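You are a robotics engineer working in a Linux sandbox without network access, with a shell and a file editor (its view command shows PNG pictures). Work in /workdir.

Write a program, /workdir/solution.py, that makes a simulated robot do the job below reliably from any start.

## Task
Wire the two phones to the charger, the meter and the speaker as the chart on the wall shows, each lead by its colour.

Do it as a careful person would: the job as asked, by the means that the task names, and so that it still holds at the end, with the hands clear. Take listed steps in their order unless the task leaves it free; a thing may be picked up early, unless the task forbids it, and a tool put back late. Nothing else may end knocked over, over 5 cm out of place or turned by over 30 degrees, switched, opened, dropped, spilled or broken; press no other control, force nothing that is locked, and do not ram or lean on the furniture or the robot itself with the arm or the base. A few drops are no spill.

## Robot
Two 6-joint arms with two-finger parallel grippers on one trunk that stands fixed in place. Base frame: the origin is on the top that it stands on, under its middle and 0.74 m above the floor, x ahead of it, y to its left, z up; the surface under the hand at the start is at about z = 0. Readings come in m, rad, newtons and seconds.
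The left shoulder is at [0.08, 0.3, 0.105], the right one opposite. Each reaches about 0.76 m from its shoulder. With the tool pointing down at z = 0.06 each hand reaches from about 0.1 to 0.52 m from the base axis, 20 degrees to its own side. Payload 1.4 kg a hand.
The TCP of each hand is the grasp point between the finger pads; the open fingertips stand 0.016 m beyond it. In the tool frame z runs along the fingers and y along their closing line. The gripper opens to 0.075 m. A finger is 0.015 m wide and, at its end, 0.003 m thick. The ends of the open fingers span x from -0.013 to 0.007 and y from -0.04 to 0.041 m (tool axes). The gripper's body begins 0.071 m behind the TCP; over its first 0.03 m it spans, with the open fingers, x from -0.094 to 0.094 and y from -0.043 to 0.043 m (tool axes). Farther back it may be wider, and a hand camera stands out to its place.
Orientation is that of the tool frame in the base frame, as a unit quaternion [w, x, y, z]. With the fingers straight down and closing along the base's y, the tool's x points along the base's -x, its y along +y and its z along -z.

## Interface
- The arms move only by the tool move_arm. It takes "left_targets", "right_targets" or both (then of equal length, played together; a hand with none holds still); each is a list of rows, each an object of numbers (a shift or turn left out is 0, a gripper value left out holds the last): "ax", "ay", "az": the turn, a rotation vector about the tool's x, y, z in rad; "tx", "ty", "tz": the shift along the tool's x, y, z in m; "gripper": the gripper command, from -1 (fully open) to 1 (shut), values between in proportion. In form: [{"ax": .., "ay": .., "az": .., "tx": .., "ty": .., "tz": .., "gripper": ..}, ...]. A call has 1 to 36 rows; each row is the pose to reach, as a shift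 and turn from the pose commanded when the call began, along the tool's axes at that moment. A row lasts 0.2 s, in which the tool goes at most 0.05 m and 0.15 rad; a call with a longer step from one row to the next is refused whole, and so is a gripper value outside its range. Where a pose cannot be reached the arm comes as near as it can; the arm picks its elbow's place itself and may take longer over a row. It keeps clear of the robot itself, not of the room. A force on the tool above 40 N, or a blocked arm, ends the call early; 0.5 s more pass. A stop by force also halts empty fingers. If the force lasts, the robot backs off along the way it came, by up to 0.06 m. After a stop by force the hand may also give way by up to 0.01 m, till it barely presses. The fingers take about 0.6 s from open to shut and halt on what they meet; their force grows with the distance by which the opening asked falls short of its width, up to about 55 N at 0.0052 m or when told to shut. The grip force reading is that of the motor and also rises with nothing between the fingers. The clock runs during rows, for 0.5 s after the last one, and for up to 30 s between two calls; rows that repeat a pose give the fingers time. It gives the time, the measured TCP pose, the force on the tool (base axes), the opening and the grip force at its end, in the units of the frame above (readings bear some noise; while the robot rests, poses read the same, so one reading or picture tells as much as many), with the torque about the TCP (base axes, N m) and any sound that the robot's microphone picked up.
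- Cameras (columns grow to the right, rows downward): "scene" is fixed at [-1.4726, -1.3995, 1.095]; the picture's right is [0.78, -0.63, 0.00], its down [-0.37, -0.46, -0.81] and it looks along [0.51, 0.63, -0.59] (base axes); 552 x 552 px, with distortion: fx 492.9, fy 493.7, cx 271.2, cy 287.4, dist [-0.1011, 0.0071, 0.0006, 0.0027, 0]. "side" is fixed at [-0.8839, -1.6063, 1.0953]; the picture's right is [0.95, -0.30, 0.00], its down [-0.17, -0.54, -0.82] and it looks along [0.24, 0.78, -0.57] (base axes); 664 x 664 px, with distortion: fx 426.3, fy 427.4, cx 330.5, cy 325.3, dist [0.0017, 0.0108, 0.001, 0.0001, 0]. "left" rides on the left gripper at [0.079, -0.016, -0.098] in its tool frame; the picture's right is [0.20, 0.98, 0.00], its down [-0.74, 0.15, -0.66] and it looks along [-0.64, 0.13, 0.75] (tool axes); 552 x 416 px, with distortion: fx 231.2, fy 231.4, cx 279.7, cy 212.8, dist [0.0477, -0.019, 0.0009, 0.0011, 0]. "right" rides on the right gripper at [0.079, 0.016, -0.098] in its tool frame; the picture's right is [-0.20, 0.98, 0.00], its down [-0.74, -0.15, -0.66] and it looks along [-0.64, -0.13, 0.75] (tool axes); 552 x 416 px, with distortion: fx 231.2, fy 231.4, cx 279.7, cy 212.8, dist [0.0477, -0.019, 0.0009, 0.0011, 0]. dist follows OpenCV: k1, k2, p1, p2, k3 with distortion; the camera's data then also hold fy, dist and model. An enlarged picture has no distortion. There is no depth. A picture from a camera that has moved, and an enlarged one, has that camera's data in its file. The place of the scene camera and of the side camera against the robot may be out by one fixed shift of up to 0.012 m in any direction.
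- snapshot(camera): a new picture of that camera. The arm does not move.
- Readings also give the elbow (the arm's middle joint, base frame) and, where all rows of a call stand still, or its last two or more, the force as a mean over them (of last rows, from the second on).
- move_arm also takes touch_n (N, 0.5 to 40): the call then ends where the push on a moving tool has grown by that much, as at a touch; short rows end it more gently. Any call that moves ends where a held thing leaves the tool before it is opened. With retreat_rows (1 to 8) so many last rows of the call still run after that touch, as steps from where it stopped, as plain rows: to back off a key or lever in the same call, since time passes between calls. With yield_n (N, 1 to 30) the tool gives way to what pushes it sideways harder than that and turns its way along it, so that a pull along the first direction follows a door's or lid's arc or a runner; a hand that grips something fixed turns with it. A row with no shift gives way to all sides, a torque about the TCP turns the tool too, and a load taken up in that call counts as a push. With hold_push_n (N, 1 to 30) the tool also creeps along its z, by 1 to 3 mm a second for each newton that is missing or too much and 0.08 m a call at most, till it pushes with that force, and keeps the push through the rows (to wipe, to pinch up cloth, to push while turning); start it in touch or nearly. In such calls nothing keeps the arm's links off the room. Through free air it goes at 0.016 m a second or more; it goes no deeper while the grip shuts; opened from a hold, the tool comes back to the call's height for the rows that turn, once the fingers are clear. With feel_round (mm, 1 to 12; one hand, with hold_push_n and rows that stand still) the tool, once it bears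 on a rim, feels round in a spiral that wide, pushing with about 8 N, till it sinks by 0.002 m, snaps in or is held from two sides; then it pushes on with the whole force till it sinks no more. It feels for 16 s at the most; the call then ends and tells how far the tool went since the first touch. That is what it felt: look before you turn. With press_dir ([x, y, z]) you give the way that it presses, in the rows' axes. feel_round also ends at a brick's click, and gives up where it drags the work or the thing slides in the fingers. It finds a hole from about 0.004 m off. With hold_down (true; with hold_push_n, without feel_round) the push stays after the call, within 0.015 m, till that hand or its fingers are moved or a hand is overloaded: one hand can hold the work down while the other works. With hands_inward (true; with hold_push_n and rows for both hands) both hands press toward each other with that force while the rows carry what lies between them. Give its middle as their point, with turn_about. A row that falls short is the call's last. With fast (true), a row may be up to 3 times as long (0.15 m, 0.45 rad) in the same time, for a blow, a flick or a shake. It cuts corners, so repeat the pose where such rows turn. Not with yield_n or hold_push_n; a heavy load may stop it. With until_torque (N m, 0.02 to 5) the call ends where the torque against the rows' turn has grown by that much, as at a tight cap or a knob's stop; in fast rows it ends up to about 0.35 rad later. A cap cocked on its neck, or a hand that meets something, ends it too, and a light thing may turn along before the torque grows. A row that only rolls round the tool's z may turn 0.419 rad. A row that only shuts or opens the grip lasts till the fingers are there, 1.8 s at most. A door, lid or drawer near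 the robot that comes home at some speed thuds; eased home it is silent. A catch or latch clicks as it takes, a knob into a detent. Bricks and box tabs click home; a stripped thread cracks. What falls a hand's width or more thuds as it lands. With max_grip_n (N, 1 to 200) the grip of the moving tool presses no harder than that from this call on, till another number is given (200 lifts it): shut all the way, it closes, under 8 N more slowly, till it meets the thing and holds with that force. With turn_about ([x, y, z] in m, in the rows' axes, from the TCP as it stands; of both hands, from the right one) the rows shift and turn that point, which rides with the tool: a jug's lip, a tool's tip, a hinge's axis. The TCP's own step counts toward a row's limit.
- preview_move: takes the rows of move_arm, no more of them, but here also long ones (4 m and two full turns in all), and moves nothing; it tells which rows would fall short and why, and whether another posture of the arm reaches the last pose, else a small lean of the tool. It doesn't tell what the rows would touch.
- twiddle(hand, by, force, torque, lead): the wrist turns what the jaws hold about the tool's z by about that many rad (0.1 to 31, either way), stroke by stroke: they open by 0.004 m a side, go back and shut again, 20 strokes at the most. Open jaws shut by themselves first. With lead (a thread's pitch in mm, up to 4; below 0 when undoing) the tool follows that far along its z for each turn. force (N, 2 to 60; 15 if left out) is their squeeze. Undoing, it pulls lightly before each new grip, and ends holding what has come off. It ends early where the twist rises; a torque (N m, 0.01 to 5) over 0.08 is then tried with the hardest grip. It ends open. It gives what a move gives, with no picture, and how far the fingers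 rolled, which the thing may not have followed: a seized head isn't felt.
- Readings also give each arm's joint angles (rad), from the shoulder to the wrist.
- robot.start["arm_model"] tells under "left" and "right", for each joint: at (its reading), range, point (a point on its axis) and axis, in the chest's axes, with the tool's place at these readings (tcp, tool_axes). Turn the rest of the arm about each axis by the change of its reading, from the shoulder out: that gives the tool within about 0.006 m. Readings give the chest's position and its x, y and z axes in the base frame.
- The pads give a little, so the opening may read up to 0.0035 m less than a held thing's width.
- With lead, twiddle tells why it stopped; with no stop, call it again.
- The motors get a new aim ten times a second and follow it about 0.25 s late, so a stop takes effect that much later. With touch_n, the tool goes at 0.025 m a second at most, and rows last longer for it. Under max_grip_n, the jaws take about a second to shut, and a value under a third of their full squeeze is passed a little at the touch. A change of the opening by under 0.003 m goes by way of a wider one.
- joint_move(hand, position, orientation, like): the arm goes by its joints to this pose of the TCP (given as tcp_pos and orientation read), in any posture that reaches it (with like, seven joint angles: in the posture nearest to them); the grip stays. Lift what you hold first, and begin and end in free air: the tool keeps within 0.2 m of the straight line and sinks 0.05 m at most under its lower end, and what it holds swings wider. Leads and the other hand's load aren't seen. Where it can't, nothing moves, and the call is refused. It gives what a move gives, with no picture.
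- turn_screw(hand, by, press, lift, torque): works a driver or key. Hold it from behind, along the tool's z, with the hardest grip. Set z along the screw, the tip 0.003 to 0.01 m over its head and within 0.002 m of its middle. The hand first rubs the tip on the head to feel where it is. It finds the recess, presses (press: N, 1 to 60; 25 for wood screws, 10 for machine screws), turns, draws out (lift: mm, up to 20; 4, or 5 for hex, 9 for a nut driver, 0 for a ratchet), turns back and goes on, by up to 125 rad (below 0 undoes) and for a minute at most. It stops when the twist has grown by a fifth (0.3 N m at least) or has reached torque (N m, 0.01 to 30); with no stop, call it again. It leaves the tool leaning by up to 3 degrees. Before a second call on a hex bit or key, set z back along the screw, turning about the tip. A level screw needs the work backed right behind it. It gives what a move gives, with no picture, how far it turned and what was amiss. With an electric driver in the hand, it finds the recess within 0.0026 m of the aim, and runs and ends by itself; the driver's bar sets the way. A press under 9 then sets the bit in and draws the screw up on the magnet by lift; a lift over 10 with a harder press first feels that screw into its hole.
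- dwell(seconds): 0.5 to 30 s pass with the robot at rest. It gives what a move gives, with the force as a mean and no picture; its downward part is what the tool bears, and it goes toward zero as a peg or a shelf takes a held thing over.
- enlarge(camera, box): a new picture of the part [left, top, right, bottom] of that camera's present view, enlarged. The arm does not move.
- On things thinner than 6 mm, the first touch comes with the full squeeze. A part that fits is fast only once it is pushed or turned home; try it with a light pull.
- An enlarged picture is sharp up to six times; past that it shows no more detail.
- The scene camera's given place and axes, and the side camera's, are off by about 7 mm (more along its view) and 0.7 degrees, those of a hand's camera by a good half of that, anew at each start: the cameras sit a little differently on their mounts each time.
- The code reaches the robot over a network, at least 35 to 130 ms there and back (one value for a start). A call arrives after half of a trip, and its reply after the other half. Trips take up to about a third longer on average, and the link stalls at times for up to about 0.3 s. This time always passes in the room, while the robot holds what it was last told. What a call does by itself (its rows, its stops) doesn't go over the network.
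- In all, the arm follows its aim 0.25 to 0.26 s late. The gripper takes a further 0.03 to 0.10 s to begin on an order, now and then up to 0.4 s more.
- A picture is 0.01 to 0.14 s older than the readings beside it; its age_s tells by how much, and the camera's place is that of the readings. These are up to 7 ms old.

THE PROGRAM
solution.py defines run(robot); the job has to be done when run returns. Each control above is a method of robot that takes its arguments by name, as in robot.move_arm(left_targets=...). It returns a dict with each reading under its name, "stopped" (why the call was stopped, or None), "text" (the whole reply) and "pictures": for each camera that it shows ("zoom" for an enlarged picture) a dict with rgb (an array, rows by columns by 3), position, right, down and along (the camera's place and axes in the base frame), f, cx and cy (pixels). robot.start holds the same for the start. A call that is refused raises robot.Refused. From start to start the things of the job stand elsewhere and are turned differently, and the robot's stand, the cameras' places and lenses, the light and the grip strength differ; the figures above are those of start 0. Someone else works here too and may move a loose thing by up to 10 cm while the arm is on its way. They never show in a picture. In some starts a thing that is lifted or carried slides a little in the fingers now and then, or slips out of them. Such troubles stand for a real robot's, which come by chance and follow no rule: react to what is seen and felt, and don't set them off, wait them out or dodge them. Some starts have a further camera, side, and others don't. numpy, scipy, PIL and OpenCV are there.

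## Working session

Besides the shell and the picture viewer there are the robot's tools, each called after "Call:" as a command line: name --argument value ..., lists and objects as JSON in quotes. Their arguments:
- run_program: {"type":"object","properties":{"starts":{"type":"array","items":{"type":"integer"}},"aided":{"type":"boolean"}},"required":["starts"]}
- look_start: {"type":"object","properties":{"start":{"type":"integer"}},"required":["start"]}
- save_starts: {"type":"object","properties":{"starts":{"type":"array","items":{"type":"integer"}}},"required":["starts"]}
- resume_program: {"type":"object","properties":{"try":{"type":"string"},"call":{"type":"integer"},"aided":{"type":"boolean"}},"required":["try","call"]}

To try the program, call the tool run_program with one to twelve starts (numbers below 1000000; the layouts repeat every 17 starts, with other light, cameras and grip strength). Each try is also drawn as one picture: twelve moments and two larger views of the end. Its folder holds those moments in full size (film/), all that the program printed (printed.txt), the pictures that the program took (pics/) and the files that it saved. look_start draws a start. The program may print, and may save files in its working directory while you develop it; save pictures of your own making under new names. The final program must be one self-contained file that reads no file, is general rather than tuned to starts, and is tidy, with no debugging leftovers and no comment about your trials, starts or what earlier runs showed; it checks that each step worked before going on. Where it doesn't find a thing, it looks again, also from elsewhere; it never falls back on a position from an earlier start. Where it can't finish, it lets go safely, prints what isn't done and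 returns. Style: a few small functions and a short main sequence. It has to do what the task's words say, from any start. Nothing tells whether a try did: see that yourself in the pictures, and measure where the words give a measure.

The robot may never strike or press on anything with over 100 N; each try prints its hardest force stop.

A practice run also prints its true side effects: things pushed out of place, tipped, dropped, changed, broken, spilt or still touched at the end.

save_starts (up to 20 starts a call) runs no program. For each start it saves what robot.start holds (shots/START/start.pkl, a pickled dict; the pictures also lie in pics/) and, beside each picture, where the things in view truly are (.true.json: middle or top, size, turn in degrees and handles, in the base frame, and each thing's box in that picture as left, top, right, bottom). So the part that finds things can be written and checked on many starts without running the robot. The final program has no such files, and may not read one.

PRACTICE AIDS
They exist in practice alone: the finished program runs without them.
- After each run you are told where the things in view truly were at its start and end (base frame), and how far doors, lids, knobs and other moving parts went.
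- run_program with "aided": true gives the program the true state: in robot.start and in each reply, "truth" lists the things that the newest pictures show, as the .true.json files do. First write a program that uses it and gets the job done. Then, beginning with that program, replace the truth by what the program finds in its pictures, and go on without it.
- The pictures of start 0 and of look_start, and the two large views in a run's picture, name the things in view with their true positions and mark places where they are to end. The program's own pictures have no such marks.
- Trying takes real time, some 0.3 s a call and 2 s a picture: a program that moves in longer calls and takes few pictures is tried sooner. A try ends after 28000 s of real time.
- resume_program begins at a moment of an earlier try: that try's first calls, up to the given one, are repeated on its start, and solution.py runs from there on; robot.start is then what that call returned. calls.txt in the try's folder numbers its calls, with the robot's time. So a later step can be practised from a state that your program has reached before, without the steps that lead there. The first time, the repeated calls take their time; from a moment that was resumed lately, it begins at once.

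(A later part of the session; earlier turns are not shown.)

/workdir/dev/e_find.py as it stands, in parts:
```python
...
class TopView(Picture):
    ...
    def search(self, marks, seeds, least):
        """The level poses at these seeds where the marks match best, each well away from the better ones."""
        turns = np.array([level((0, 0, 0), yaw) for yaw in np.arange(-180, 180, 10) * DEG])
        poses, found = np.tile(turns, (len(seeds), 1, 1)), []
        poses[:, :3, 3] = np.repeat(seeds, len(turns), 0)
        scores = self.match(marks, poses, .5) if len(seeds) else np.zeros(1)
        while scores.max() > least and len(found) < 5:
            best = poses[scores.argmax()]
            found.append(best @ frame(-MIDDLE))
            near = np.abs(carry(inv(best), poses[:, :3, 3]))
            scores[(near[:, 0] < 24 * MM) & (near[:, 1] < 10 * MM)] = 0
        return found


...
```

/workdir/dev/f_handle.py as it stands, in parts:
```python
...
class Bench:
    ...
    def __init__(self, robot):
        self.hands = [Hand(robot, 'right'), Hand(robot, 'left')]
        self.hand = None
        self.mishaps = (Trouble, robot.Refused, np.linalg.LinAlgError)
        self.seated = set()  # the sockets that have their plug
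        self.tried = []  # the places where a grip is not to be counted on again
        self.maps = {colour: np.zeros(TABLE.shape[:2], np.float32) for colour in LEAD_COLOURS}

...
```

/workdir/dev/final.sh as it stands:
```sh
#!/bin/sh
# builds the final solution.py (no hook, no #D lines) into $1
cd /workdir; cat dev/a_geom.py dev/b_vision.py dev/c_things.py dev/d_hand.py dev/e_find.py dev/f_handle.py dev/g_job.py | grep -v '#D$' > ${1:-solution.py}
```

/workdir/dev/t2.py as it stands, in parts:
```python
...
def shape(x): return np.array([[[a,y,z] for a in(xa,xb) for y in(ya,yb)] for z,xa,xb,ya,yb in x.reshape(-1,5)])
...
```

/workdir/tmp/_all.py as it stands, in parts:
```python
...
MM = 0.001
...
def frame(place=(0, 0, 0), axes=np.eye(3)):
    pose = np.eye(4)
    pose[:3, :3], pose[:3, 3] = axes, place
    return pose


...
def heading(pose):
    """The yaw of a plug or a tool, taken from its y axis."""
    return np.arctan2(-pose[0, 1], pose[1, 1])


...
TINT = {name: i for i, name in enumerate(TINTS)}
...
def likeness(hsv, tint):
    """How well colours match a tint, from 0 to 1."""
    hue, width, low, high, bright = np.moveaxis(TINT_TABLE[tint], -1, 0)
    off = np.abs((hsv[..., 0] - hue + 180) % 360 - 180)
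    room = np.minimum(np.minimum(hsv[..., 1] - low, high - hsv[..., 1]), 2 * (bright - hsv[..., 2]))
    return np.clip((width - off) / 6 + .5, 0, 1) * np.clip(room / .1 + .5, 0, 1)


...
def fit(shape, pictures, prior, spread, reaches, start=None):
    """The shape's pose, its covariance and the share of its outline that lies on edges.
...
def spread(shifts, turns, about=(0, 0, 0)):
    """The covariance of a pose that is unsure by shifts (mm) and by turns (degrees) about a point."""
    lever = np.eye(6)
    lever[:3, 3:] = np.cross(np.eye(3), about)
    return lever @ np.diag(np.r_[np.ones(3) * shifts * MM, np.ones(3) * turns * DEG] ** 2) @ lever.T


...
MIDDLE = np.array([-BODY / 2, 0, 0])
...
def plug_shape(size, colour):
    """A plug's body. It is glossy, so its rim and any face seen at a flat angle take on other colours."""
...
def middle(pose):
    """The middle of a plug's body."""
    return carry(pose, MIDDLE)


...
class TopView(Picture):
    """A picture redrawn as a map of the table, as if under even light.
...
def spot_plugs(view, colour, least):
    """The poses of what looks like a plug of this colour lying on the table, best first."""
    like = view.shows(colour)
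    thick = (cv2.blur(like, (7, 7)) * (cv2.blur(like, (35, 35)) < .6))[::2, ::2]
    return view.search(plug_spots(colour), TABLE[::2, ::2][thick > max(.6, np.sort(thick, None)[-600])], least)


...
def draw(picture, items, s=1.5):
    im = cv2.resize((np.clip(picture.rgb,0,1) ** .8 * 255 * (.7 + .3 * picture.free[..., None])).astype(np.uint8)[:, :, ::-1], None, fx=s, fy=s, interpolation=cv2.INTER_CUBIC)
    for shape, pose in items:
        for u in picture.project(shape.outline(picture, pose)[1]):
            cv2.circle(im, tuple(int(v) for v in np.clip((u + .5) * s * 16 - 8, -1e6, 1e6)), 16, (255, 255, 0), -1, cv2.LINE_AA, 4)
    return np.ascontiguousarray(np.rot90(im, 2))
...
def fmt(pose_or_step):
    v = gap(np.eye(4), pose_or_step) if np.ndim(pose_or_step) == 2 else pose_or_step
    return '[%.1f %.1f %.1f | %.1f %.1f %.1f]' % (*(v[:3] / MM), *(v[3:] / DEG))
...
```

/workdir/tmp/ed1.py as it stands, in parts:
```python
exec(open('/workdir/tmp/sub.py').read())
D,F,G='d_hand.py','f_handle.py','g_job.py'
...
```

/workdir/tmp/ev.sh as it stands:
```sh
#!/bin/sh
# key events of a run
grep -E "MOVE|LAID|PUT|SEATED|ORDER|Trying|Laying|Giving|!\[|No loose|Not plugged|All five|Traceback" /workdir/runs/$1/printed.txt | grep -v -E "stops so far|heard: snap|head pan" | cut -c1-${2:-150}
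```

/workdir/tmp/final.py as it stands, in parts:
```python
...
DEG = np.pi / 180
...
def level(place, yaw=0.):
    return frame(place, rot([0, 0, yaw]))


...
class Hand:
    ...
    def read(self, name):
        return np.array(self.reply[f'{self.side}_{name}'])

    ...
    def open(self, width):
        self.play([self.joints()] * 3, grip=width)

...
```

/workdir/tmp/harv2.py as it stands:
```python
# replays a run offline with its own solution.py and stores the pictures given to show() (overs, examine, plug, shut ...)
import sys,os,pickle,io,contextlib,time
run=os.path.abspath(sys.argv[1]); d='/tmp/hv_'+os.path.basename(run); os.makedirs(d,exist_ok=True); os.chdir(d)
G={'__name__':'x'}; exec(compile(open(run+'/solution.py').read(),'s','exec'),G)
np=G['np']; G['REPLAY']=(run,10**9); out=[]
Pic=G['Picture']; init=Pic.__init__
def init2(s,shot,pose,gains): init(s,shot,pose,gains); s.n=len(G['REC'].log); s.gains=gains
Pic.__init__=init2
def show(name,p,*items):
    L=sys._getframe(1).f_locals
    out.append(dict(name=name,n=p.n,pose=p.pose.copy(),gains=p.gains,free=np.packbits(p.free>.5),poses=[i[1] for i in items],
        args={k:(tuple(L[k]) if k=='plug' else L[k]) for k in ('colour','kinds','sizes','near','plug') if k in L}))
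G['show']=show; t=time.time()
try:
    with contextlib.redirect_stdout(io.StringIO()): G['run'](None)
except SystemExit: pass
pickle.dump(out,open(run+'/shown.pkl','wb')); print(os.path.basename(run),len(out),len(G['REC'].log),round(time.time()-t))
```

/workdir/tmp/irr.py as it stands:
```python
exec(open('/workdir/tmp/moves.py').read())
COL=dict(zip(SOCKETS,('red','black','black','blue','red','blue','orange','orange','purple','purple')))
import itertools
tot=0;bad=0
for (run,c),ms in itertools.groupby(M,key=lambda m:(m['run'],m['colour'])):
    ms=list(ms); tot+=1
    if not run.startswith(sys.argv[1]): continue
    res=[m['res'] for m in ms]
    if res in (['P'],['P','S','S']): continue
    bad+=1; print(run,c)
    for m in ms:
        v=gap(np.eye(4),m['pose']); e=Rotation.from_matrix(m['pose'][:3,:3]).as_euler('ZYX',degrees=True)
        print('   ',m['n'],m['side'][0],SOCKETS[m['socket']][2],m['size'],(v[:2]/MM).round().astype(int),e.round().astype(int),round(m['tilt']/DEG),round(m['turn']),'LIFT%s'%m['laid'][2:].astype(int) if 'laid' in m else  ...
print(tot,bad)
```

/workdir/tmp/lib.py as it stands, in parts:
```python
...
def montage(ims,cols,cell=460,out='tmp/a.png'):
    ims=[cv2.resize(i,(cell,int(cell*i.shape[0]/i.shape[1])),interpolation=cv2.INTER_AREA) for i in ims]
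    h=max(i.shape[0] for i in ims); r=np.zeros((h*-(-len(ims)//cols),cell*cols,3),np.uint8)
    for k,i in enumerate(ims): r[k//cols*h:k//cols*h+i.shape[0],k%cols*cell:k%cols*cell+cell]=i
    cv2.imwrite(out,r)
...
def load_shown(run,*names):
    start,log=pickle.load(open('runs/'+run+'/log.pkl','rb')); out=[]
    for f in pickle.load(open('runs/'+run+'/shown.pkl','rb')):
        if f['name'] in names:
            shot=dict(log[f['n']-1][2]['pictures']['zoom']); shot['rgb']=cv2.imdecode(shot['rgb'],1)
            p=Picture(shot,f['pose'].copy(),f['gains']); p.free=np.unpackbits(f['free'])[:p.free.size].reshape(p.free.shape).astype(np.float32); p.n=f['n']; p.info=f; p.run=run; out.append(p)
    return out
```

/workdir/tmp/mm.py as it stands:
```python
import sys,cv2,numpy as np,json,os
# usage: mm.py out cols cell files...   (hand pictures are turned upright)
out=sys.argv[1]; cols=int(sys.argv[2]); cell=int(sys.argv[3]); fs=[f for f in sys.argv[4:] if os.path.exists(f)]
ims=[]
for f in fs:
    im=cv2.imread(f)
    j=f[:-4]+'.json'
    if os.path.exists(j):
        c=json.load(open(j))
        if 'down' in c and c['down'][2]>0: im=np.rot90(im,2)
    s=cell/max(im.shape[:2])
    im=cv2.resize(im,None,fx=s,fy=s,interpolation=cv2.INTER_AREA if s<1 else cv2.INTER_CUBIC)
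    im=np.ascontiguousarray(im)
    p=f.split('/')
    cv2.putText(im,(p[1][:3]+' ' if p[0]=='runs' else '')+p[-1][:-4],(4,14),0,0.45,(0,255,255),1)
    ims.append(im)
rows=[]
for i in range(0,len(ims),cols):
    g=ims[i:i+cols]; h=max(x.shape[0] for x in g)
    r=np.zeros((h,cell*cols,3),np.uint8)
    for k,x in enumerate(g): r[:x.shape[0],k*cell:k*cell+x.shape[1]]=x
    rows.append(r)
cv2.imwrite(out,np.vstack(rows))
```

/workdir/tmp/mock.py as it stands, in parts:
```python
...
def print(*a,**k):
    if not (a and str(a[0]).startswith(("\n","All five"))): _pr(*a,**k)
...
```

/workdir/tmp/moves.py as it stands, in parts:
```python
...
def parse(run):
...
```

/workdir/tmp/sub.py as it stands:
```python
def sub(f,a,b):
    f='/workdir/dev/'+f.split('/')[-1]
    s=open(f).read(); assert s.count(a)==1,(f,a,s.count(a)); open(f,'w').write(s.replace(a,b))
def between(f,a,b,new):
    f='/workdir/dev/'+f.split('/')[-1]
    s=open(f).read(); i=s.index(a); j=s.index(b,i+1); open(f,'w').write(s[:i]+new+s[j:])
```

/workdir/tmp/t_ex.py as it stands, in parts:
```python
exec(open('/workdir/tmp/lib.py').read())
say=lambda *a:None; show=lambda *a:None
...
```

```bash
cd /workdir; for r in runs/037_start*; do echo "$r $(grep -c SEATED $r/printed.txt) $(grep -E 'All five|Not plugged' $r/printed.txt) pops=$(grep -c 'pop' $r/printed.txt)"; done; python3 tmp/irr.py 037 | cut -c1-200; grep inspect runs/037_start242/printed.txt runs/037_start250/printed.txt | cut -c1-150
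```

```text
runs/037_start238 10 All five leads are plugged in. pops=0
runs/037_start239 10 All five leads are plugged in. pops=0
runs/037_start240 10 All five leads are plugged in. pops=0
runs/037_start241 10 All five leads are plugged in. pops=0
runs/037_start242 10 All five leads are plugged in. pops=0
runs/037_start243 10 All five leads are plugged in. pops=0
runs/037_start245 10 All five leads are plugged in. pops=0
runs/037_start246 10 All five leads are plugged in. pops=0
runs/037_start248 10 All five leads are plugged in. pops=0
runs/037_start249 10 All five leads are plugged in. pops=0
runs/037_start250 10 All five leads are plugged in. pops=0
runs/037_start254 10 All five leads are plugged in. pops=0
037_start238 purple
    500 l -263 (13, 8) [-106  252] [-1  1  0] 22 0 LIFT[-50] [-200 -130    0] P
    526 r -263 (13, 8) [-185 -129] [ 7  2 -2] 22 0 LIFT[-210] [-120 -290    0] P
    553 r -186 (16, 9) [-115 -220] [23  2 -1] 40 0 dir  S
    587 r -263 (13, 8) [ -86 -300] [-38   1   1] 40 0 dir  S
037_start246 blue
    445 r 70 (13, 8) [ -28 -285] [8 1 0] 22 0 LIFT[-20] [-170   30    0] P
    471 l 70 (13, 8) [-140   16] [-1  2  0] 40 0 dir [-110  -10    0] P
    486 l 70 (13, 8) [-94  -4] [  5   8 -11] 40 0 dir [-170   30    0] !one blue plug has shi
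    504 l 70 (13, 8) [-154   31] [-4 -6  1] 40 0 dir  S
    538 l -40 (16, 9) [-106  -15] [-83   2  -1] 40 0 dir [-160  -10    0] P
    552 l -40 (16, 9) [-125  -36] [-48  -1  12] 40 0 dir  S
037_start246 purple
    594 l -263 (13, 8) [-42 364] [39  2 -2] 22 0 LIFT[-30] [-120 -110    0] P
    621 r -186 (16, 9) [-149  -46] [21  1 -1] 22 0 LIFT[-270] [-120 -210    0] P
    648 r -186 (16, 9) [-102 -216] [-12   0   1] 40 0 dir  S
    686 r -263 (13, 8) [ -93 -284] [-38   1   2] 40 0 dir  S
037_start249 red
    170 l 195 (11, 11) [-128  -19] [21  3  1] 22 0 LIFT[50] [-90 140   0] P
    195 l 195 (11, 11) [-76 137] [-13   5  -1] 40 0 dir  S
    231 l 2 (11, 11) [-95  68] [-28   2   0] 40 0 dir [-100  130    0] P
    245 l 2 (11, 11) [-83 126] [-6  3 -1] 40 0 dir  S
037_start250 orange
    99 l -82 (16, 9) [-135  152] [32 -2 12] 22 0 LIFT[-140] [-120  -60    0] P
    126 l -82 (16, 9) [-104  -59] [-10   0   0] 22 0 LIFT[-140] [-80 -40   0] P
    152 l -82 (16, 9) [-65 -38] [-8  0  0] 22 0 LIFT[-150] [-130  -60    0] P
    179 r -82 (16, 9) [-110  -59] [ 3 28  0] 40 0 dir  S
    211 r -146 (8, 13) [ -80 -173] [-43   0   0] 22 0  [-130  -20    0] P
    226 l -146 (13, 8) [-112  -47] [-17  -8 -12] 40 0 dir [-130    0    0] P
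    240 l -146 (13, 8) [-114  -22] [-12   1  -1] 40 0 dir  !one orange plug is no
    247 l -146 (13, 8) [-114  -22] [-12   0   0] 40 0 dir  S
037_start250 blue
    611 l -40 (16, 9) [-109  332] [-9  1  0] 22 0 LIFT[10] [-120  -70    0] P
    638 l -40 (16, 9) [-106  -67] [8 1 0] 40 0 dir  S
    670 l 70 (13, 8) [-88  43] [31  1  0] 40 0 dir  !another lead lies acr
    677 l 70 (4, 4) [-147    8] [30  0  0] 5 0  [-80  80  40] P
    690 l 70 (4, 4) [-124   35] [20  0  0] 5 0  [-80  60 -40] P
    703 l 70 (13, 8) [-72 101] [22 10  2] 40 0 dir  S
037_start254 purple
    42 r -263 (13, 8) [ -28 -160] [ 9  0 -2] 22 0 LIFT[-180] [-130 -240    0] P
    70 r -263 (13, 8) [-110 -236] [26  2 -3] 22 0 LIFT[-210] [-160 -260    0] P
    97 r -186 (16, 9) [-121 -235] [-1  0  0] 40 0 dir  S
    135 r -263 (13, 8) [-115 -284] [-36   2   2] 40 0 dir  S
037_start254 red
    297 l 195 (11, 11) [-135  -32] [59  1 -1] 22 0 LIFT[50] [-110  140    0] P
    327 l 195 (11, 11) [-97 142] [-3  6  0] 40 0 dir  !one red plug is no lo
    335 l 2 (11, 11) [-108   53] [-24   1   0] 40 0 dir  S
    367 l 195 (4, 4) [-159   97] [40  0  0] 5 0  [-120   60   40] P
    380 l 195 (11, 11) [-123   71] [49  5  0] 40 0 dir  S
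355 8
runs/037_start242/printed.txt:[579] inspect pink phone USB [0.8 0.3 0.1 | -0.0 0.2 -0.5] 0.92 61
runs/037_start242/printed.txt:[580] inspect meter IN [0.3 -0.0 0.1 | -0.1 0.6 0.9] 1.0 87
runs/037_start242/printed.txt:[581] inspect meter OUT [0.6 0.1 -0.0 | 0.4 0.1 0.4] 0.75 95
runs/037_start242/printed.txt:[585] inspect charger 5 V [0.5 0.3 0.1 | -0.3 0.6 -0.3] 0.92 88
runs/037_start242/printed.txt:[586] inspect charger 2 [0.2 0.6 0.5 | -0.8 0.3 -0.4] 1.0 94
runs/037_start242/printed.txt:[587] inspect charger 1 [0.1 0.2 0.5 | 0.4 0.6 -0.6] 0.97 77
runs/037_start242/printed.txt:[590] inspect white phone jack [-0.5 0.5 1.5 | -0.2 -1.0 0.3] 0.94 84
runs/037_start242/printed.txt:[591] inspect speaker 5 V [-0.8 0.4 0.2 | -0.1 -0.2 0.8] 0.92 51
runs/037_start242/printed.txt:[592] inspect white phone USB [0.2 0.5 0.2 | -0.1 0.6 -0.1] 0.91 87
runs/037_start242/printed.txt:[593] inspect speaker AUX [-1.9 0.2 1.8 | 0.7 -1.0 0.2] 0.85 84
runs/037_start250/printed.txt:[735] inspect white phone jack [-0.8 0.4 1.7 | -0.6 -1.1 0.2] 0.95 84
runs/037_start250/printed.txt:[736] inspect white phone USB [0.3 0.0 0.3 | 0.2 0.8 -0.0] 0.91 87
runs/037_start250/printed.txt:[737] inspect speaker AUX [-0.9 0.3 1.8 | 0.5 -1.1 0.2] 0.86 85
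runs/037_start250/printed.txt:[738] inspect speaker 5 V [0.1 0.3 0.7 | -0.7 -0.1 0.2] 0.99 69
runs/037_start250/printed.txt:[741] inspect charger 2 [-0.0 0.9 0.8 | -0.6 0.1 0.2] 1.0 94
runs/037_start250/printed.txt:[742] inspect charger 5 V [-0.3 1.0 0.6 | 0.2 0.6 -3.3] 0.98 64
runs/037_start250/printed.txt:[743] inspect charger 1 [-0.6 0.7 1.4 | 0.1 0.4 -0.2] 1.0 84
runs/037_start250/printed.txt:[747] inspect meter OUT [1.4 0.2 -0.8 | 0.6 -0.3 0.5] 0.81 95
runs/037_start250/printed.txt:[748] inspect pink phone USB [0.6 0.7 -0.1 | -0.3 0.6 -0.1] 0.83 83
runs/037_start250/printed.txt:[749] inspect meter IN [0.1 -0.3 0.2 | 0.3 0.2 0.5] 1.0 87
```

```bash
cd /workdir; ls runs/037_start242 | grep -v '^d[0-9]' ; ls runs/037_start242/film; grep -n -B14 -A3 -E "SEATED speaker" runs/037_start242/printed.txt | grep -v shelf | cut -c1-150
```

```text
calls.txt
film
film.png
log.pkl
pics
printed.txt
solution.py
00_0s.png
01_36s.png
02_63s.png
03_99s.png
04_153s.png
05_194s.png
06_276s.png
07_344s.png
08_480s.png
09_663s.png
10_743s.png
11_833s.png
96-[110]  aim [-0.7 0.2 -0.3 | -0.0 0.5 0.2]
98-[112]   push 0 [1.3 -0.0 1.0 | 0.0 0.0 0.0] [-1.2  0.3  0.4] set()
100-[114]   push 2 [3.2 -0.1 1.1 | 0.0 0.0 0.0] [-1.9 -0.1  0.2] set()
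102-[116]   push 4.5 [6.8 -0.1 1.1 | 0.0 0.0 0.0] [-3.8  0.2 -0.8] set()
104-[118]   push 7 [8.6 0.1 1.1 | 0.0 0.0 0.0] [-7.3 -0.5 -0.1] set()
105-  ![119] heard: snap
107-[120]   push 10 [13.3 0.1 1.0 | 0.0 0.0 0.0] [-10.5  -0.5  -1.3] {'snap'}
108:[122] SEATED speaker AUX
110-[127]   examine black (10, 10) 0 0 [-108.4 58.2 4.7 | -0.3 -0.6 -42.0] 83 1.0
111-[127] MOVE black white phone jack (10, 10) [-108.4 58.2 4.7 | -0.3 -0.6 -42.0] True left 40 0 cost 0.03 None 194.0
--
194-[212]   push 0 [-0.2 0.1 -0.5 | 0.0 0.0 0.0] [-1.   0.   0.3] set()
196-[214]   push 2 [2.1 -0.6 0.6 | 0.0 0.0 0.0] [-1.3 -0.8 -0.3] set()
198-[216]   push 4.5 [3.8 -0.5 0.7 | 0.0 0.0 0.0] [-4.6 -0.1 -1.2] set()
200-[218]   push 7 [5.0 -0.5 0.7 | 0.0 0.0 0.0] [-9.9  1.4 -1.3] set()
202-[220]   push 10 [6.1 -0.5 0.7 | 0.0 0.0 0.0] [-9.3  0.  -0.2] set()
203-  ![221] heard: snap
204-  ![221] stopped in row 5 (left hand): the arm was blocked; the commanded pose is now the measured one
206-[222]   push 13 [9.2 -0.4 0.6 | 0.0 0.0 0.0] [ 2.  -0.6 -2.2] {'snap'}
207-  ![223] stopped in row 5 (left hand): the arm was blocked; the commanded pose is now the measured one
208:[224] SEATED speaker 5 V
210-[229]   examine red (11, 11) 0 0 [-123.5 41.2 4.9 | 0.8 0.3 -55.1] 87 1.0
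211-[229] MOVE red charger 5 V (11, 11) [-123.5 41.2 4.9 | 0.8 0.3 -55.1] True left 40 0 cost 0.03 None 337.1
```

View /workdir/runs/037_start242/film.png

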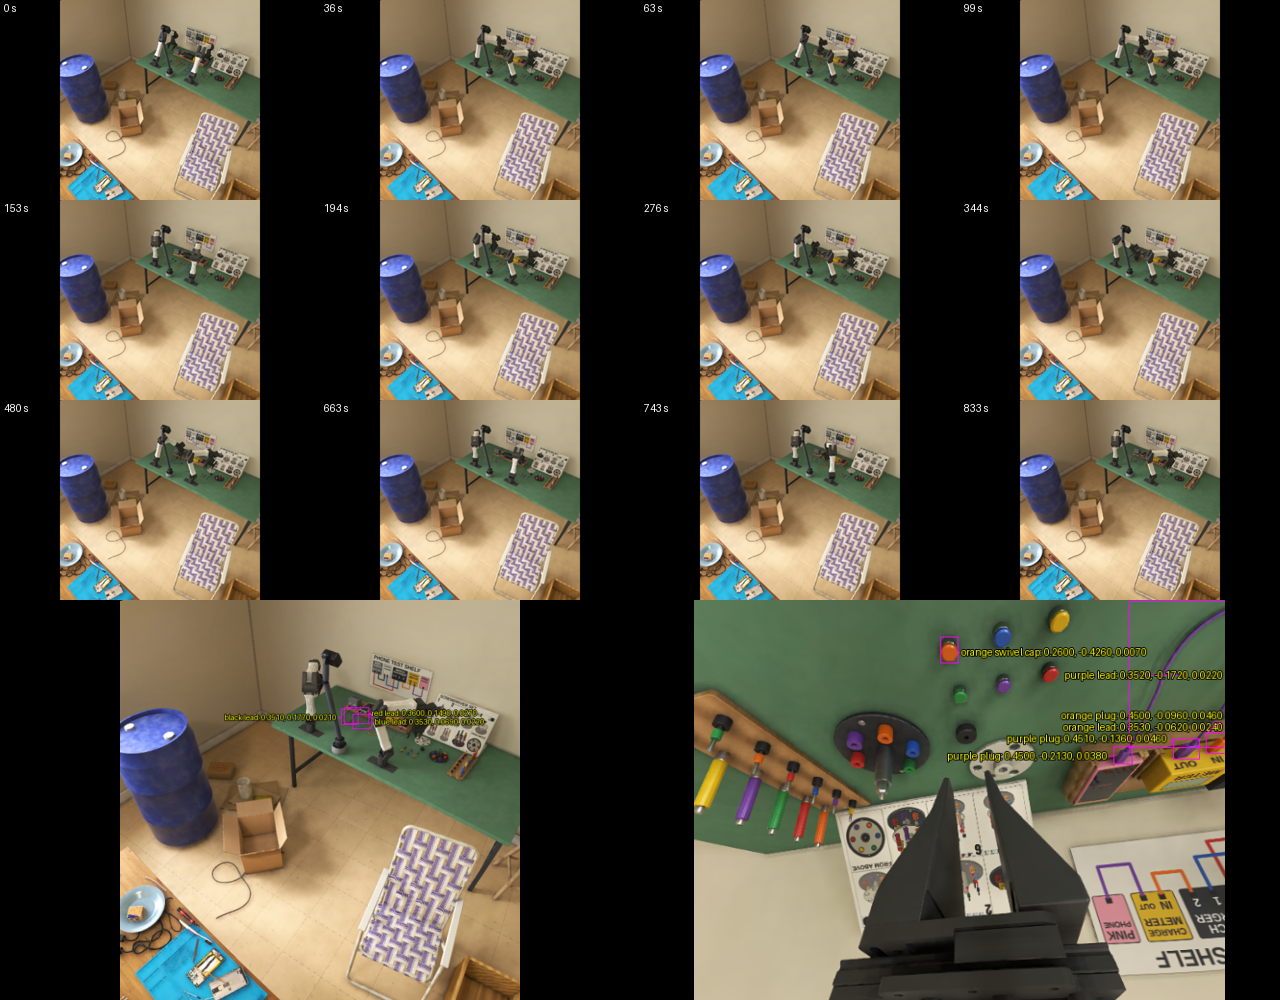

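```bash
cd /workdir; cp -r dev dev_old13; python3 - <<'E'
exec(open('/workdir/tmp/sub.py').read())
sub('e_find.py',"""        turns = np.array([level((0, 0, 0), yaw) for yaw in np.arange(-180, 180, 10) * DEG])
""","""        seeds = seeds[::1 + len(seeds) // 900]
        turns = np.array([level((0, 0, 0), yaw) for yaw in np.arange(-180, 180, 10) * DEG])
""")
sub('f_handle.py',"(Trouble, robot.Refused, np.linalg.LinAlgError)","(Trouble, robot.Refused, ValueError, cv2.error)")
E
python3 -c "import numpy as np; print(issubclass(np.linalg.LinAlgError, ValueError))"
sh dev/final.sh tmp/final.py; wc tmp/final.py; awk 'length>120' tmp/final.py; python3 -m pyflakes tmp/final.py 2>&1 | head; grep -n -E "say\(|show\(|fmt\(|open\(|print\(" tmp/final.py
python3 - <<'E'
import ast,re,builtins,symtable
s=open('/workdir/tmp/final.py').read(); t=ast.parse(s)
names=set()
for n in ast.walk(t):
    if isinstance(n,(ast.FunctionDef,ast.ClassDef)): names.add(n.name)
    elif isinstance(n,ast.Name) and isinstance(n.ctx,ast.Store): names.add(n.id)
    elif isinstance(n,ast.arg): names.add(n.arg)
    elif isinstance(n,ast.alias): names.add(n.asname or n.name)
    elif isinstance(n,ast.ExceptHandler) and n.name: names.add(n.name)
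print('once',[n for n in names if len(re.findall(r'\b'+n+r'\b',s))<2])
print('undefined',{n.id for n in ast.walk(t) if isinstance(n,ast.Name) and n.id not in names and not hasattr(builtins,n.id)})
for f in ast.walk(t):
    if isinstance(f,ast.FunctionDef):
        st={n.id for n in ast.walk(f) if isinstance(n,ast.Name) and isinstance(n.ctx,ast.Store)}|{a.arg for a in f.args.args}
        ld={n.id for n in ast.walk(f) if isinstance(n,ast.Name) and isinstance(n.ctx,ast.Load)}
        if st-ld-{'_','self'}: print(f.name,st-ld-{'_'})
E
```

```text
True
 1418  9249 69583 tmp/final.py
python3.13: No module named pyflakes
552:    def open(self, width):
994:        hand.open(2 * MM)
1006:    hand.open(np.clip(hand.read('width') + 9 * MM, 18 * MM, FULL_WIDTH))
1346:        print(f'Laying a plug down again: {mishap}')
1361:                return print(f'No loose {lead.colour} plug is in sight and within reach.')
1366:            print(f'Trying again: {mishap}')
1412:            print(f'Starting over: {mishap}')
1418:    print(f'Not plugged in: {", ".join(empty)}' if empty else 'All five leads are plugged in.')
once []
undefined set()
put_down {'bench'}
inspect {'pose'}
```

```bash
cd /workdir; sh tmp/ev.sh 037_start250 170 | sed -n '/blue/,$p' | head -60; ls runs/037_start250 | grep -E '^d(6[6-9]|70)'; ls runs/037_start254 | grep -E '^d(32|33|36)'; grep -E '^\[(32[5-9]|33[0-5]|36[0-9])\]' runs/037_start254/printed.txt | grep -v shelf | cut -c1-160
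```

```text
[38] ORDER purple {'black': ['orange'], 'blue': ['orange', 'purple', 'red'], 'orange': ['purple'], 'purple': [], 'red': ['black', 'orange']}
[43] MOVE purple pink phone USB (13, 8) [-143.5 -90.9 5.1 | -0.1 0.4 14.8] False right 22 0 cost 1.02 [   0. -263.] 55.2
[51] LAID -1 [-120. -180.]
[55] PUT [-120. -260.    4.] 0 0.0
[66] ORDER purple {'black': ['orange'], 'blue': ['orange', 'red'], 'orange': ['blue'], 'purple': ['blue'], 'red': ['black', 'orange']}
[71] MOVE blue white phone USB (13, 8) [-74.6 -125.6 4.0 | 2.7 0.4 -45.8] False left 22 0 cost 0.87 [-100.  390.] 115.6
[79] LAID 1 [-110.  310.]
[83] PUT [-120.  390.    4.] 0 0.0
[94] ORDER orange {'black': ['orange'], 'blue': ['orange', 'red'], 'orange': [], 'purple': [], 'red': ['black', 'orange']}
[99] MOVE orange charger 2 (16, 9) [-135.2 152.0 8.6 | 12.7 1.6 32.2] False left 22 0 cost 1.11 [  0. -82.] 175.1
[106] LAID 1 [-120. -140.]
[110] PUT [-120.  -60.    4.] 0 0.0
[121] ORDER orange {'black': [], 'blue': ['red'], 'orange': [], 'purple': [], 'red': ['black']}
[126] MOVE orange charger 2 (16, 9) [-104.2 -59.1 3.8 | 0.1 0.1 -10.4] False left 22 0 cost 1.14 [  0. -82.] 230.1
[133] LAID 1 [ -90. -140.]
[137] PUT [-80. -40.   4.] 0 0.062
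[148] ORDER orange {'black': [], 'blue': ['orange', 'red'], 'orange': [], 'purple': [], 'red': ['black']}
[152] MOVE orange charger 2 (16, 9) [-65.2 -38.1 3.8 | -0.2 0.1 -7.7] False left 22 0 cost 1.08 [  0. -82.] 275.3
[160] LAID 1 [ -80. -150.]
[164] PUT [-130.  -60.    4.] 0 0.035
[175] ORDER orange {'black': [], 'blue': ['red'], 'orange': [], 'purple': [], 'red': ['black']}
[179] MOVE orange charger 2 (16, 9) [-110.1 -59.1 5.1 | -0.9 27.5 2.7] True right 40 0 cost -0.00 None 335.6
[206] SEATED charger 2
[211] MOVE orange meter IN (8, 13) [-80.1 -173.3 5.6 | 0.4 -0.3 -42.8] False right 22 0 cost 1.79 None 370.5
[218] PUT [-130.  -20.    4.] 0 0.043
[226] MOVE orange meter IN (13, 8) [-112.1 -46.8 7.5 | -13.4 -6.5 -18.2] True left 40 0 cost 0.03 None 396.4
[233] PUT [-130.    0.    4.] 0 0.132
[240] MOVE orange meter IN (13, 8) [-114.5 -22.5 3.3 | -1.1 0.7 -11.6] True left 40 0 cost 0.03 None 414.5
Trying again: one orange plug is no longer where it was
[247] MOVE orange meter IN (13, 8) [-113.9 -22.2 3.1 | -0.3 0.2 -11.5] True left 40 0 cost 2.53 None 420.6
[299] SEATED meter IN
[308] ORDER black {'black': [], 'blue': ['red'], 'purple': [], 'red': ['black']}
[313] MOVE black speaker AUX (10, 10) [-87.5 177.8 5.1 | -0.7 -1.1 25.6] False left 22 0 cost 1.02 [  0. 155.] 492.6
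[320] LAID 1 [-120.  -20.]
[324] PUT [-90. 120.   4.] 0 0.078
[335] ORDER black {'black': [], 'blue': ['black', 'red'], 'purple': [], 'red': ['black']}
[340] MOVE black speaker AUX (10, 10) [-77.4 119.9 5.3 | -3.6 -1.2 0.3] True left 40 0 cost 0.03 None 544.0
[365] SEATED speaker AUX
[370] MOVE black white phone jack (10, 10) [-104.4 -26.9 5.6 | -0.3 1.1 -39.4] True left 40 0 cost 0.03 None 576.4
[397] SEATED white phone jack
[406] ORDER purple {'blue': ['red'], 'purple': [], 'red': []}
[410] MOVE purple pink phone USB (13, 8) [-102.4 -258.1 3.5 | -3.0 1.8 11.0] False right 22 0 cost 1.07 [   0. -263.] 622.9
[417] LAID -1 [-120. -150.]
[421] PUT [ -90. -240.    4.] 0 0.036
[432] ORDER purple {'blue': ['red'], 'purple': [], 'red': []}
[437] MOVE purple meter OUT (16, 9) [-107.1 -161.1 3.5 | -1.0 0.8 32.4] True right 40 0 cost -0.00 None 671.4
[462] SEATED meter OUT
[467] MOVE purple pink phone USB (13, 8) [-51.9 -252.5 4.3 | 1.2 0.4 -7.0] True right 40 0 cost 0.03 None 705.8
[498] SEATED pink phone USB
[507] ORDER red {'blue': ['red'], 'red': []}
[511] MOVE red speaker 5 V (11, 11) [-62.5 59.9 4.9 | 0.3 0.2 -19.6] False left 22 0 cost 1.32 [  0. 195.] 755.8
[518] LAID 1 [-90.  90.]
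[522] PUT [-80. 250.   4.] 0 0.093
[533] ORDER red {'blue': [], 'red': []}
[538] MOVE red speaker 5 V (11, 11) [-68.8 249.9 7.2 | -0.8 -1.9 -0.1] True left 40 0 cost 0.03 None 808.8
[565] SEATED speaker 5 V
[570] MOVE red charger 5 V (11, 11) [-75.3 91.7 7.1 | -5.3 -2.8 -30.6] True left 40 0 cost -0.07 None 844.0
[597] SEATED charger 5 V
[606] ORDER blue {'blue': []}
[611] MOVE blue charger 1 (16, 9) [-108.8 331.5 6.0 | 0.0 1.5 -9.2] False left 22 0 cost 1.18 [  0. -40.] 892.4
d669_over.jpg
d670_examine.jpg
d672_examine.jpg
d676_over.jpg
d677_examine.jpg
d679_cable.jpg
d683_shut.jpg
d689_over.jpg
d690_examine.jpg
d692_cable.jpg
d696_shut.jpg
d702_over.jpg
d703_examine.jpg
d705_examine.jpg
d709_shut.jpg
d322_over.jpg
d325_over.jpg
d326_examine.jpg
d327_examine.jpg
d329_examine.jpg
d333_over.jpg
d334_examine.jpg
d335_examine.jpg
d337_examine.jpg
d366_over.jpg
d367_examine.jpg
d369_cable.jpg
[326]   examine red (11, 11) 0 0 [-97.4 142.0 3.8 | -0.3 5.9 -3.4] 87 0.94
[327]   examine red (11, 11) 0 0 [-108.3 53.1 4.6 | 0.1 0.8 -24.3] 90 1.0
[327]   side red [-97.4 142.0 3.8 | -0.3 5.9 -3.4] 0 165
[327]   side red [-108.3 53.1 4.6 | 0.1 0.8 -24.3] 240 42
[327]   side red [-177.8 147.6 2.0 | 0.0 0.0 -20.0] 56 161
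[327]   side red [-147.2 143.7 2.0 | 0.0 0.0 -10.0] 56 161
[327]   side red [-149.8 71.6 2.0 | 0.0 0.0 -20.0] 223 0
[327] MOVE red speaker 5 V (11, 11) [-97.4 142.0 3.8 | -0.3 5.9 -3.4] True left 40 0 cost -0.08 None 499.0
[329]   examine red (11, 11) 0 0 [-98.4 142.4 3.2 | 9.3 6.5 -3.4] 90 0.64
[329]   examine red (11, 11) 0 22 [-97.4 142.4 0.5 | 4.2 17.2 -2.4] 90 0.65
[329]   examine red (11, 11) 30 5 [-97.1 142.3 1.3 | 4.0 6.1 -3.4] 90 0.73
[329]   examine red (11, 11) -30 5 [-101.6 140.2 8.7 | -23.3 6.5 -1.6] 84 0.37
[334]   examine red (11, 11) 0 0 [-97.5 142.0 4.2 | -0.3 5.5 -3.4] 87 0.94
[335]   examine red (11, 11) 0 0 [-108.4 53.1 5.0 | -0.3 0.9 -24.3] 90 0.99
[335]   side red [-97.5 142.0 4.2 | -0.3 5.5 -3.4] 0 166
[335]   side red [-108.4 53.1 5.0 | -0.3 0.9 -24.3] 243 42
[335]   side red [-173.8 146.6 2.0 | 0.0 0.0 -20.0] 56 162
[335]   side red [-149.2 144.7 2.0 | 0.0 0.0 -10.0] 56 162
[335]   side red [-147.8 70.6 2.0 | 0.0 0.0 -20.0] 227 0
[335] MOVE red charger 5 V (11, 11) [-108.4 53.1 5.0 | -0.3 0.9 -24.3] True left 40 0 cost 0.03 None 507.2
[360]   push 13 [10.1 0.1 0.5 | 0.0 0.0 0.0] [-12.9   1.    0.1] {'snap'}
[362] SEATED charger 5 V
[367]   examine red (11, 11) 0 0 [-90.8 146.5 3.5 | -2.0 7.2 32.6] 88 1.0
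[367] MOVE red speaker 5 V (4, 4) [-159.0 97.4 2.0 | 0.0 0.0 40.0] False left 5 0 cost 2.31 None 544.7
[369]  cable ['[5.4 3.3 0.0 | 0.0 0.0 0.0]', '[-19.4 2.7 0.0 | 0.0 0.0 10.0]', '[30.2 3.4 0.0 | 0.0 0.0 0.0]']
```

```bash
cd /workdir; grep -B5 "no longer" runs/037_start*/printed.txt | grep -v shelf | cut -c1-170; ls runs/037_start250 | grep -E '^d24'; python3 tmp/mm.py tmp/a.png 3 460 runs/037_start254/d329_examine.jpg runs/037_start250/d242_examine.jpg runs/037_start250/d672_examine.jpg runs/037_start250/d669_over.jpg runs/037_start246/d49[0-9]_held.jpg runs/037_start246/d473_examine.jpg
```

```text
runs/037_start250/printed.txt-[240] MOVE orange meter IN (13, 8) [-114.5 -22.5 3.3 | -1.1 0.7 -11.6] True left 40 0 cost 0.03 None 414.5
runs/037_start250/printed.txt-[242]   examine orange (13, 8) 0 0 [-108.9 -25.2 5.3 | -0.2 -4.9 -11.8] 88 0.48
runs/037_start250/printed.txt-[242]   examine orange (13, 8) 0 22 [-107.7 -24.9 1.9 | 2.9 24.6 -9.0] 88 0.5
runs/037_start250/printed.txt-[242]   examine orange (13, 8) 30 5 [-105.1 -25.4 -1.7 | 35.9 -0.3 -11.9] 83 0.63
runs/037_start250/printed.txt-[242]   examine orange (13, 8) -30 5 [-107.6 -25.4 6.2 | -41.5 3.1 -11.3] 81 0.49
runs/037_start250/printed.txt:Trying again: one orange plug is no longer where it was
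--
runs/037_start254/printed.txt-[327] MOVE red speaker 5 V (11, 11) [-97.4 142.0 3.8 | -0.3 5.9 -3.4] True left 40 0 cost -0.08 None 499.0
runs/037_start254/printed.txt-[329]   examine red (11, 11) 0 0 [-98.4 142.4 3.2 | 9.3 6.5 -3.4] 90 0.64
runs/037_start254/printed.txt-[329]   examine red (11, 11) 0 22 [-97.4 142.4 0.5 | 4.2 17.2 -2.4] 90 0.65
runs/037_start254/printed.txt-[329]   examine red (11, 11) 30 5 [-97.1 142.3 1.3 | 4.0 6.1 -3.4] 90 0.73
runs/037_start254/printed.txt-[329]   examine red (11, 11) -30 5 [-101.6 140.2 8.7 | -23.3 6.5 -1.6] 84 0.37
runs/037_start254/printed.txt:Trying again: one red plug is no longer where it was
d240_examine.jpg
d242_examine.jpg
d246_over.jpg
d247_examine.jpg
d249_examine.jpg
```

View /workdir/tmp/a.png

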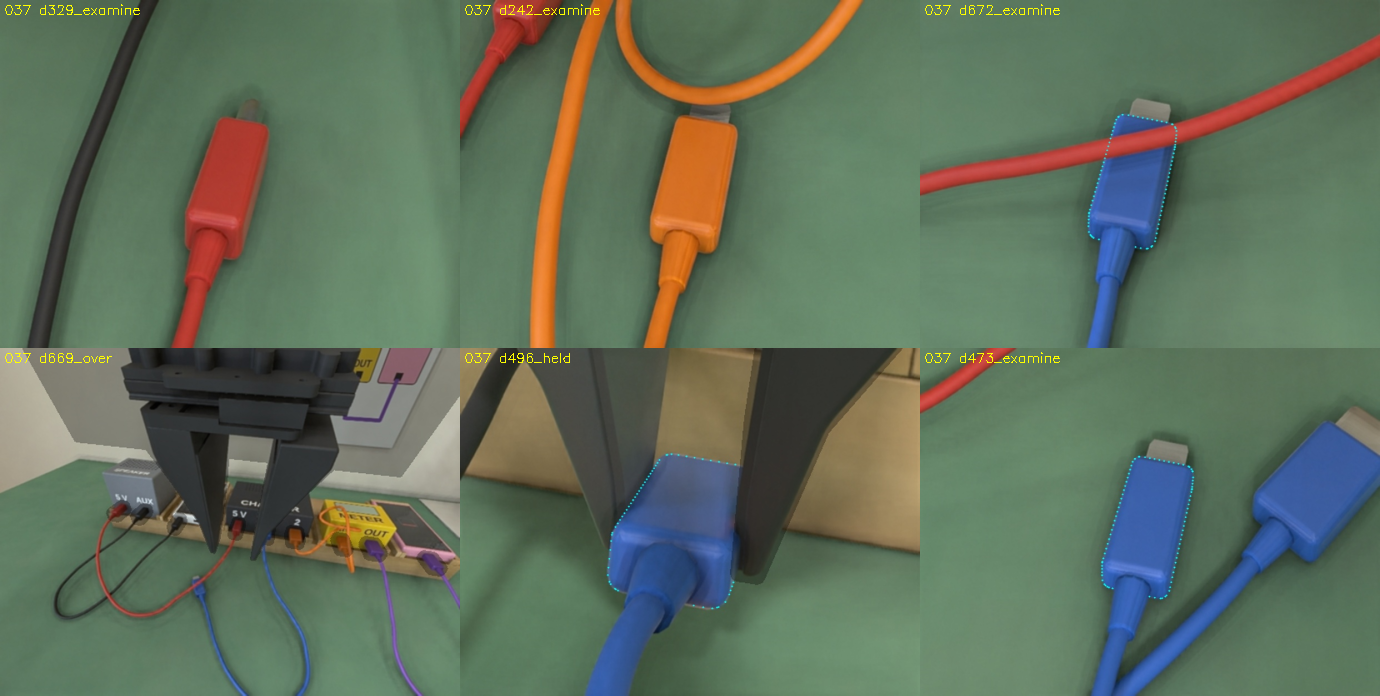

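```bash
cd /workdir; ls -d runs/037_start{250,254} | xargs -P 2 -n 1 python3 tmp/harv2.py; (ls -d runs/037_start{246,249,238,245} runs/036_start{216,217,233,219} | xargs -P 1 -n 1 nice python3 tmp/harv2.py > tmp/harv.log 2>&1 &)
cat > tmp/t_m.py <<'E'
exec(open('/workdir/tmp/lib.py').read())
say=print; show=lambda *a:None
ims=[]
for run,n in (('037_start254',329),('037_start250',242)):
    p=[p for p in load_shown(run,'examine') if p.n==n][0]; a=p.info['args']; colour=a['colour']; size=list(a['sizes'])[0]
    g=spot_plugs(TopView(p),colour,.4); print([fmt(x) for x in g], a['near'])
    guess=g[0]; place=np.r_[middle(guess)[:2],size[1]/2*MM]; prior=level(place,heading(guess))@frame(-MIDDLE); shape=plug_shape(size,colour)
    for i in range(4):
        pose,_,share=fit(shape,[p],prior,spread((4,4,2),(6,6,10),MIDDLE),(5,3,2,1)); print(fmt(pose),share)
    for i in range(2):
        pose2,_,share=fit(shape,[p],prior,spread((4,4,5),(6,6,10),MIDDLE),(5,3,2,1,1)); print(' z5',fmt(pose2),share)
    ims+=[draw(p,[(shape,prior)]),draw(p,[(shape,pose)])]
    l=likeness(p.hsv,TINT[colour]); ims.append(np.rot90(np.repeat((l*255).astype(np.uint8)[...,None],3,2),2).copy())
    print(np.median(p.hsv[l>.2],0))
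ims=[i[int(i.shape[0]*.2):int(i.shape[0]*.9),int(i.shape[1]*.25):int(i.shape[1]*.75)] for i in ims]
montage(ims,3,440)
E
python3 tmp/t_m.py
```

```text
037_start254 148 632 83
037_start250 179 750 97
['[-99.0 144.0 4.0 | 0.0 0.0 0.0]'] [-0.11  0.14  0.01]
[-98.5 142.4 3.2 | 9.3 6.5 -3.4] 0.6444444444444445
[-98.4 142.4 3.2 | 9.3 6.4 -3.4] 0.6444444444444445
[-98.5 142.4 3.2 | 9.3 6.5 -3.4] 0.6444444444444445
[-98.5 142.4 3.2 | 9.3 6.5 -3.4] 0.6555555555555556
 z5 [-97.7 142.5 2.3 | 8.8 5.7 -3.5] 0.6555555555555556
 z5 [-97.7 142.5 2.3 | 8.7 5.7 -3.5] 0.6555555555555556
[4.4  0.8  0.62]
['[-105.2 -24.3 4.0 | 0.0 0.0 -10.0]', '[-154.2 -11.6 4.0 | 0.0 0.0 160.0]', '[-73.2 -2.3 4.0 | 0.0 0.0 -10.0]', '[-87.5 -59.3 4.0 | 0.0 0.0 -60.0]'] [-0.13 -0.02  0.  ]
[-108.9 -25.2 5.2 | -0.3 -4.7 -11.8] 0.4659090909090909
[-108.6 -25.3 4.9 | -0.3 -3.9 -11.7] 0.4772727272727273
[-108.5 -25.3 4.7 | -0.3 -3.4 -11.7] 0.4772727272727273
[-109.0 -25.2 5.4 | -0.4 -5.5 -11.8] 0.48863636363636365
 z5 [-109.8 -25.2 6.2 | 0.7 -5.5 -11.9] 0.48863636363636365
 z5 [-111.1 -24.8 5.2 | 0.2 -4.8 -11.8] 0.5681818181818182
[23.27  0.89  0.79]
```

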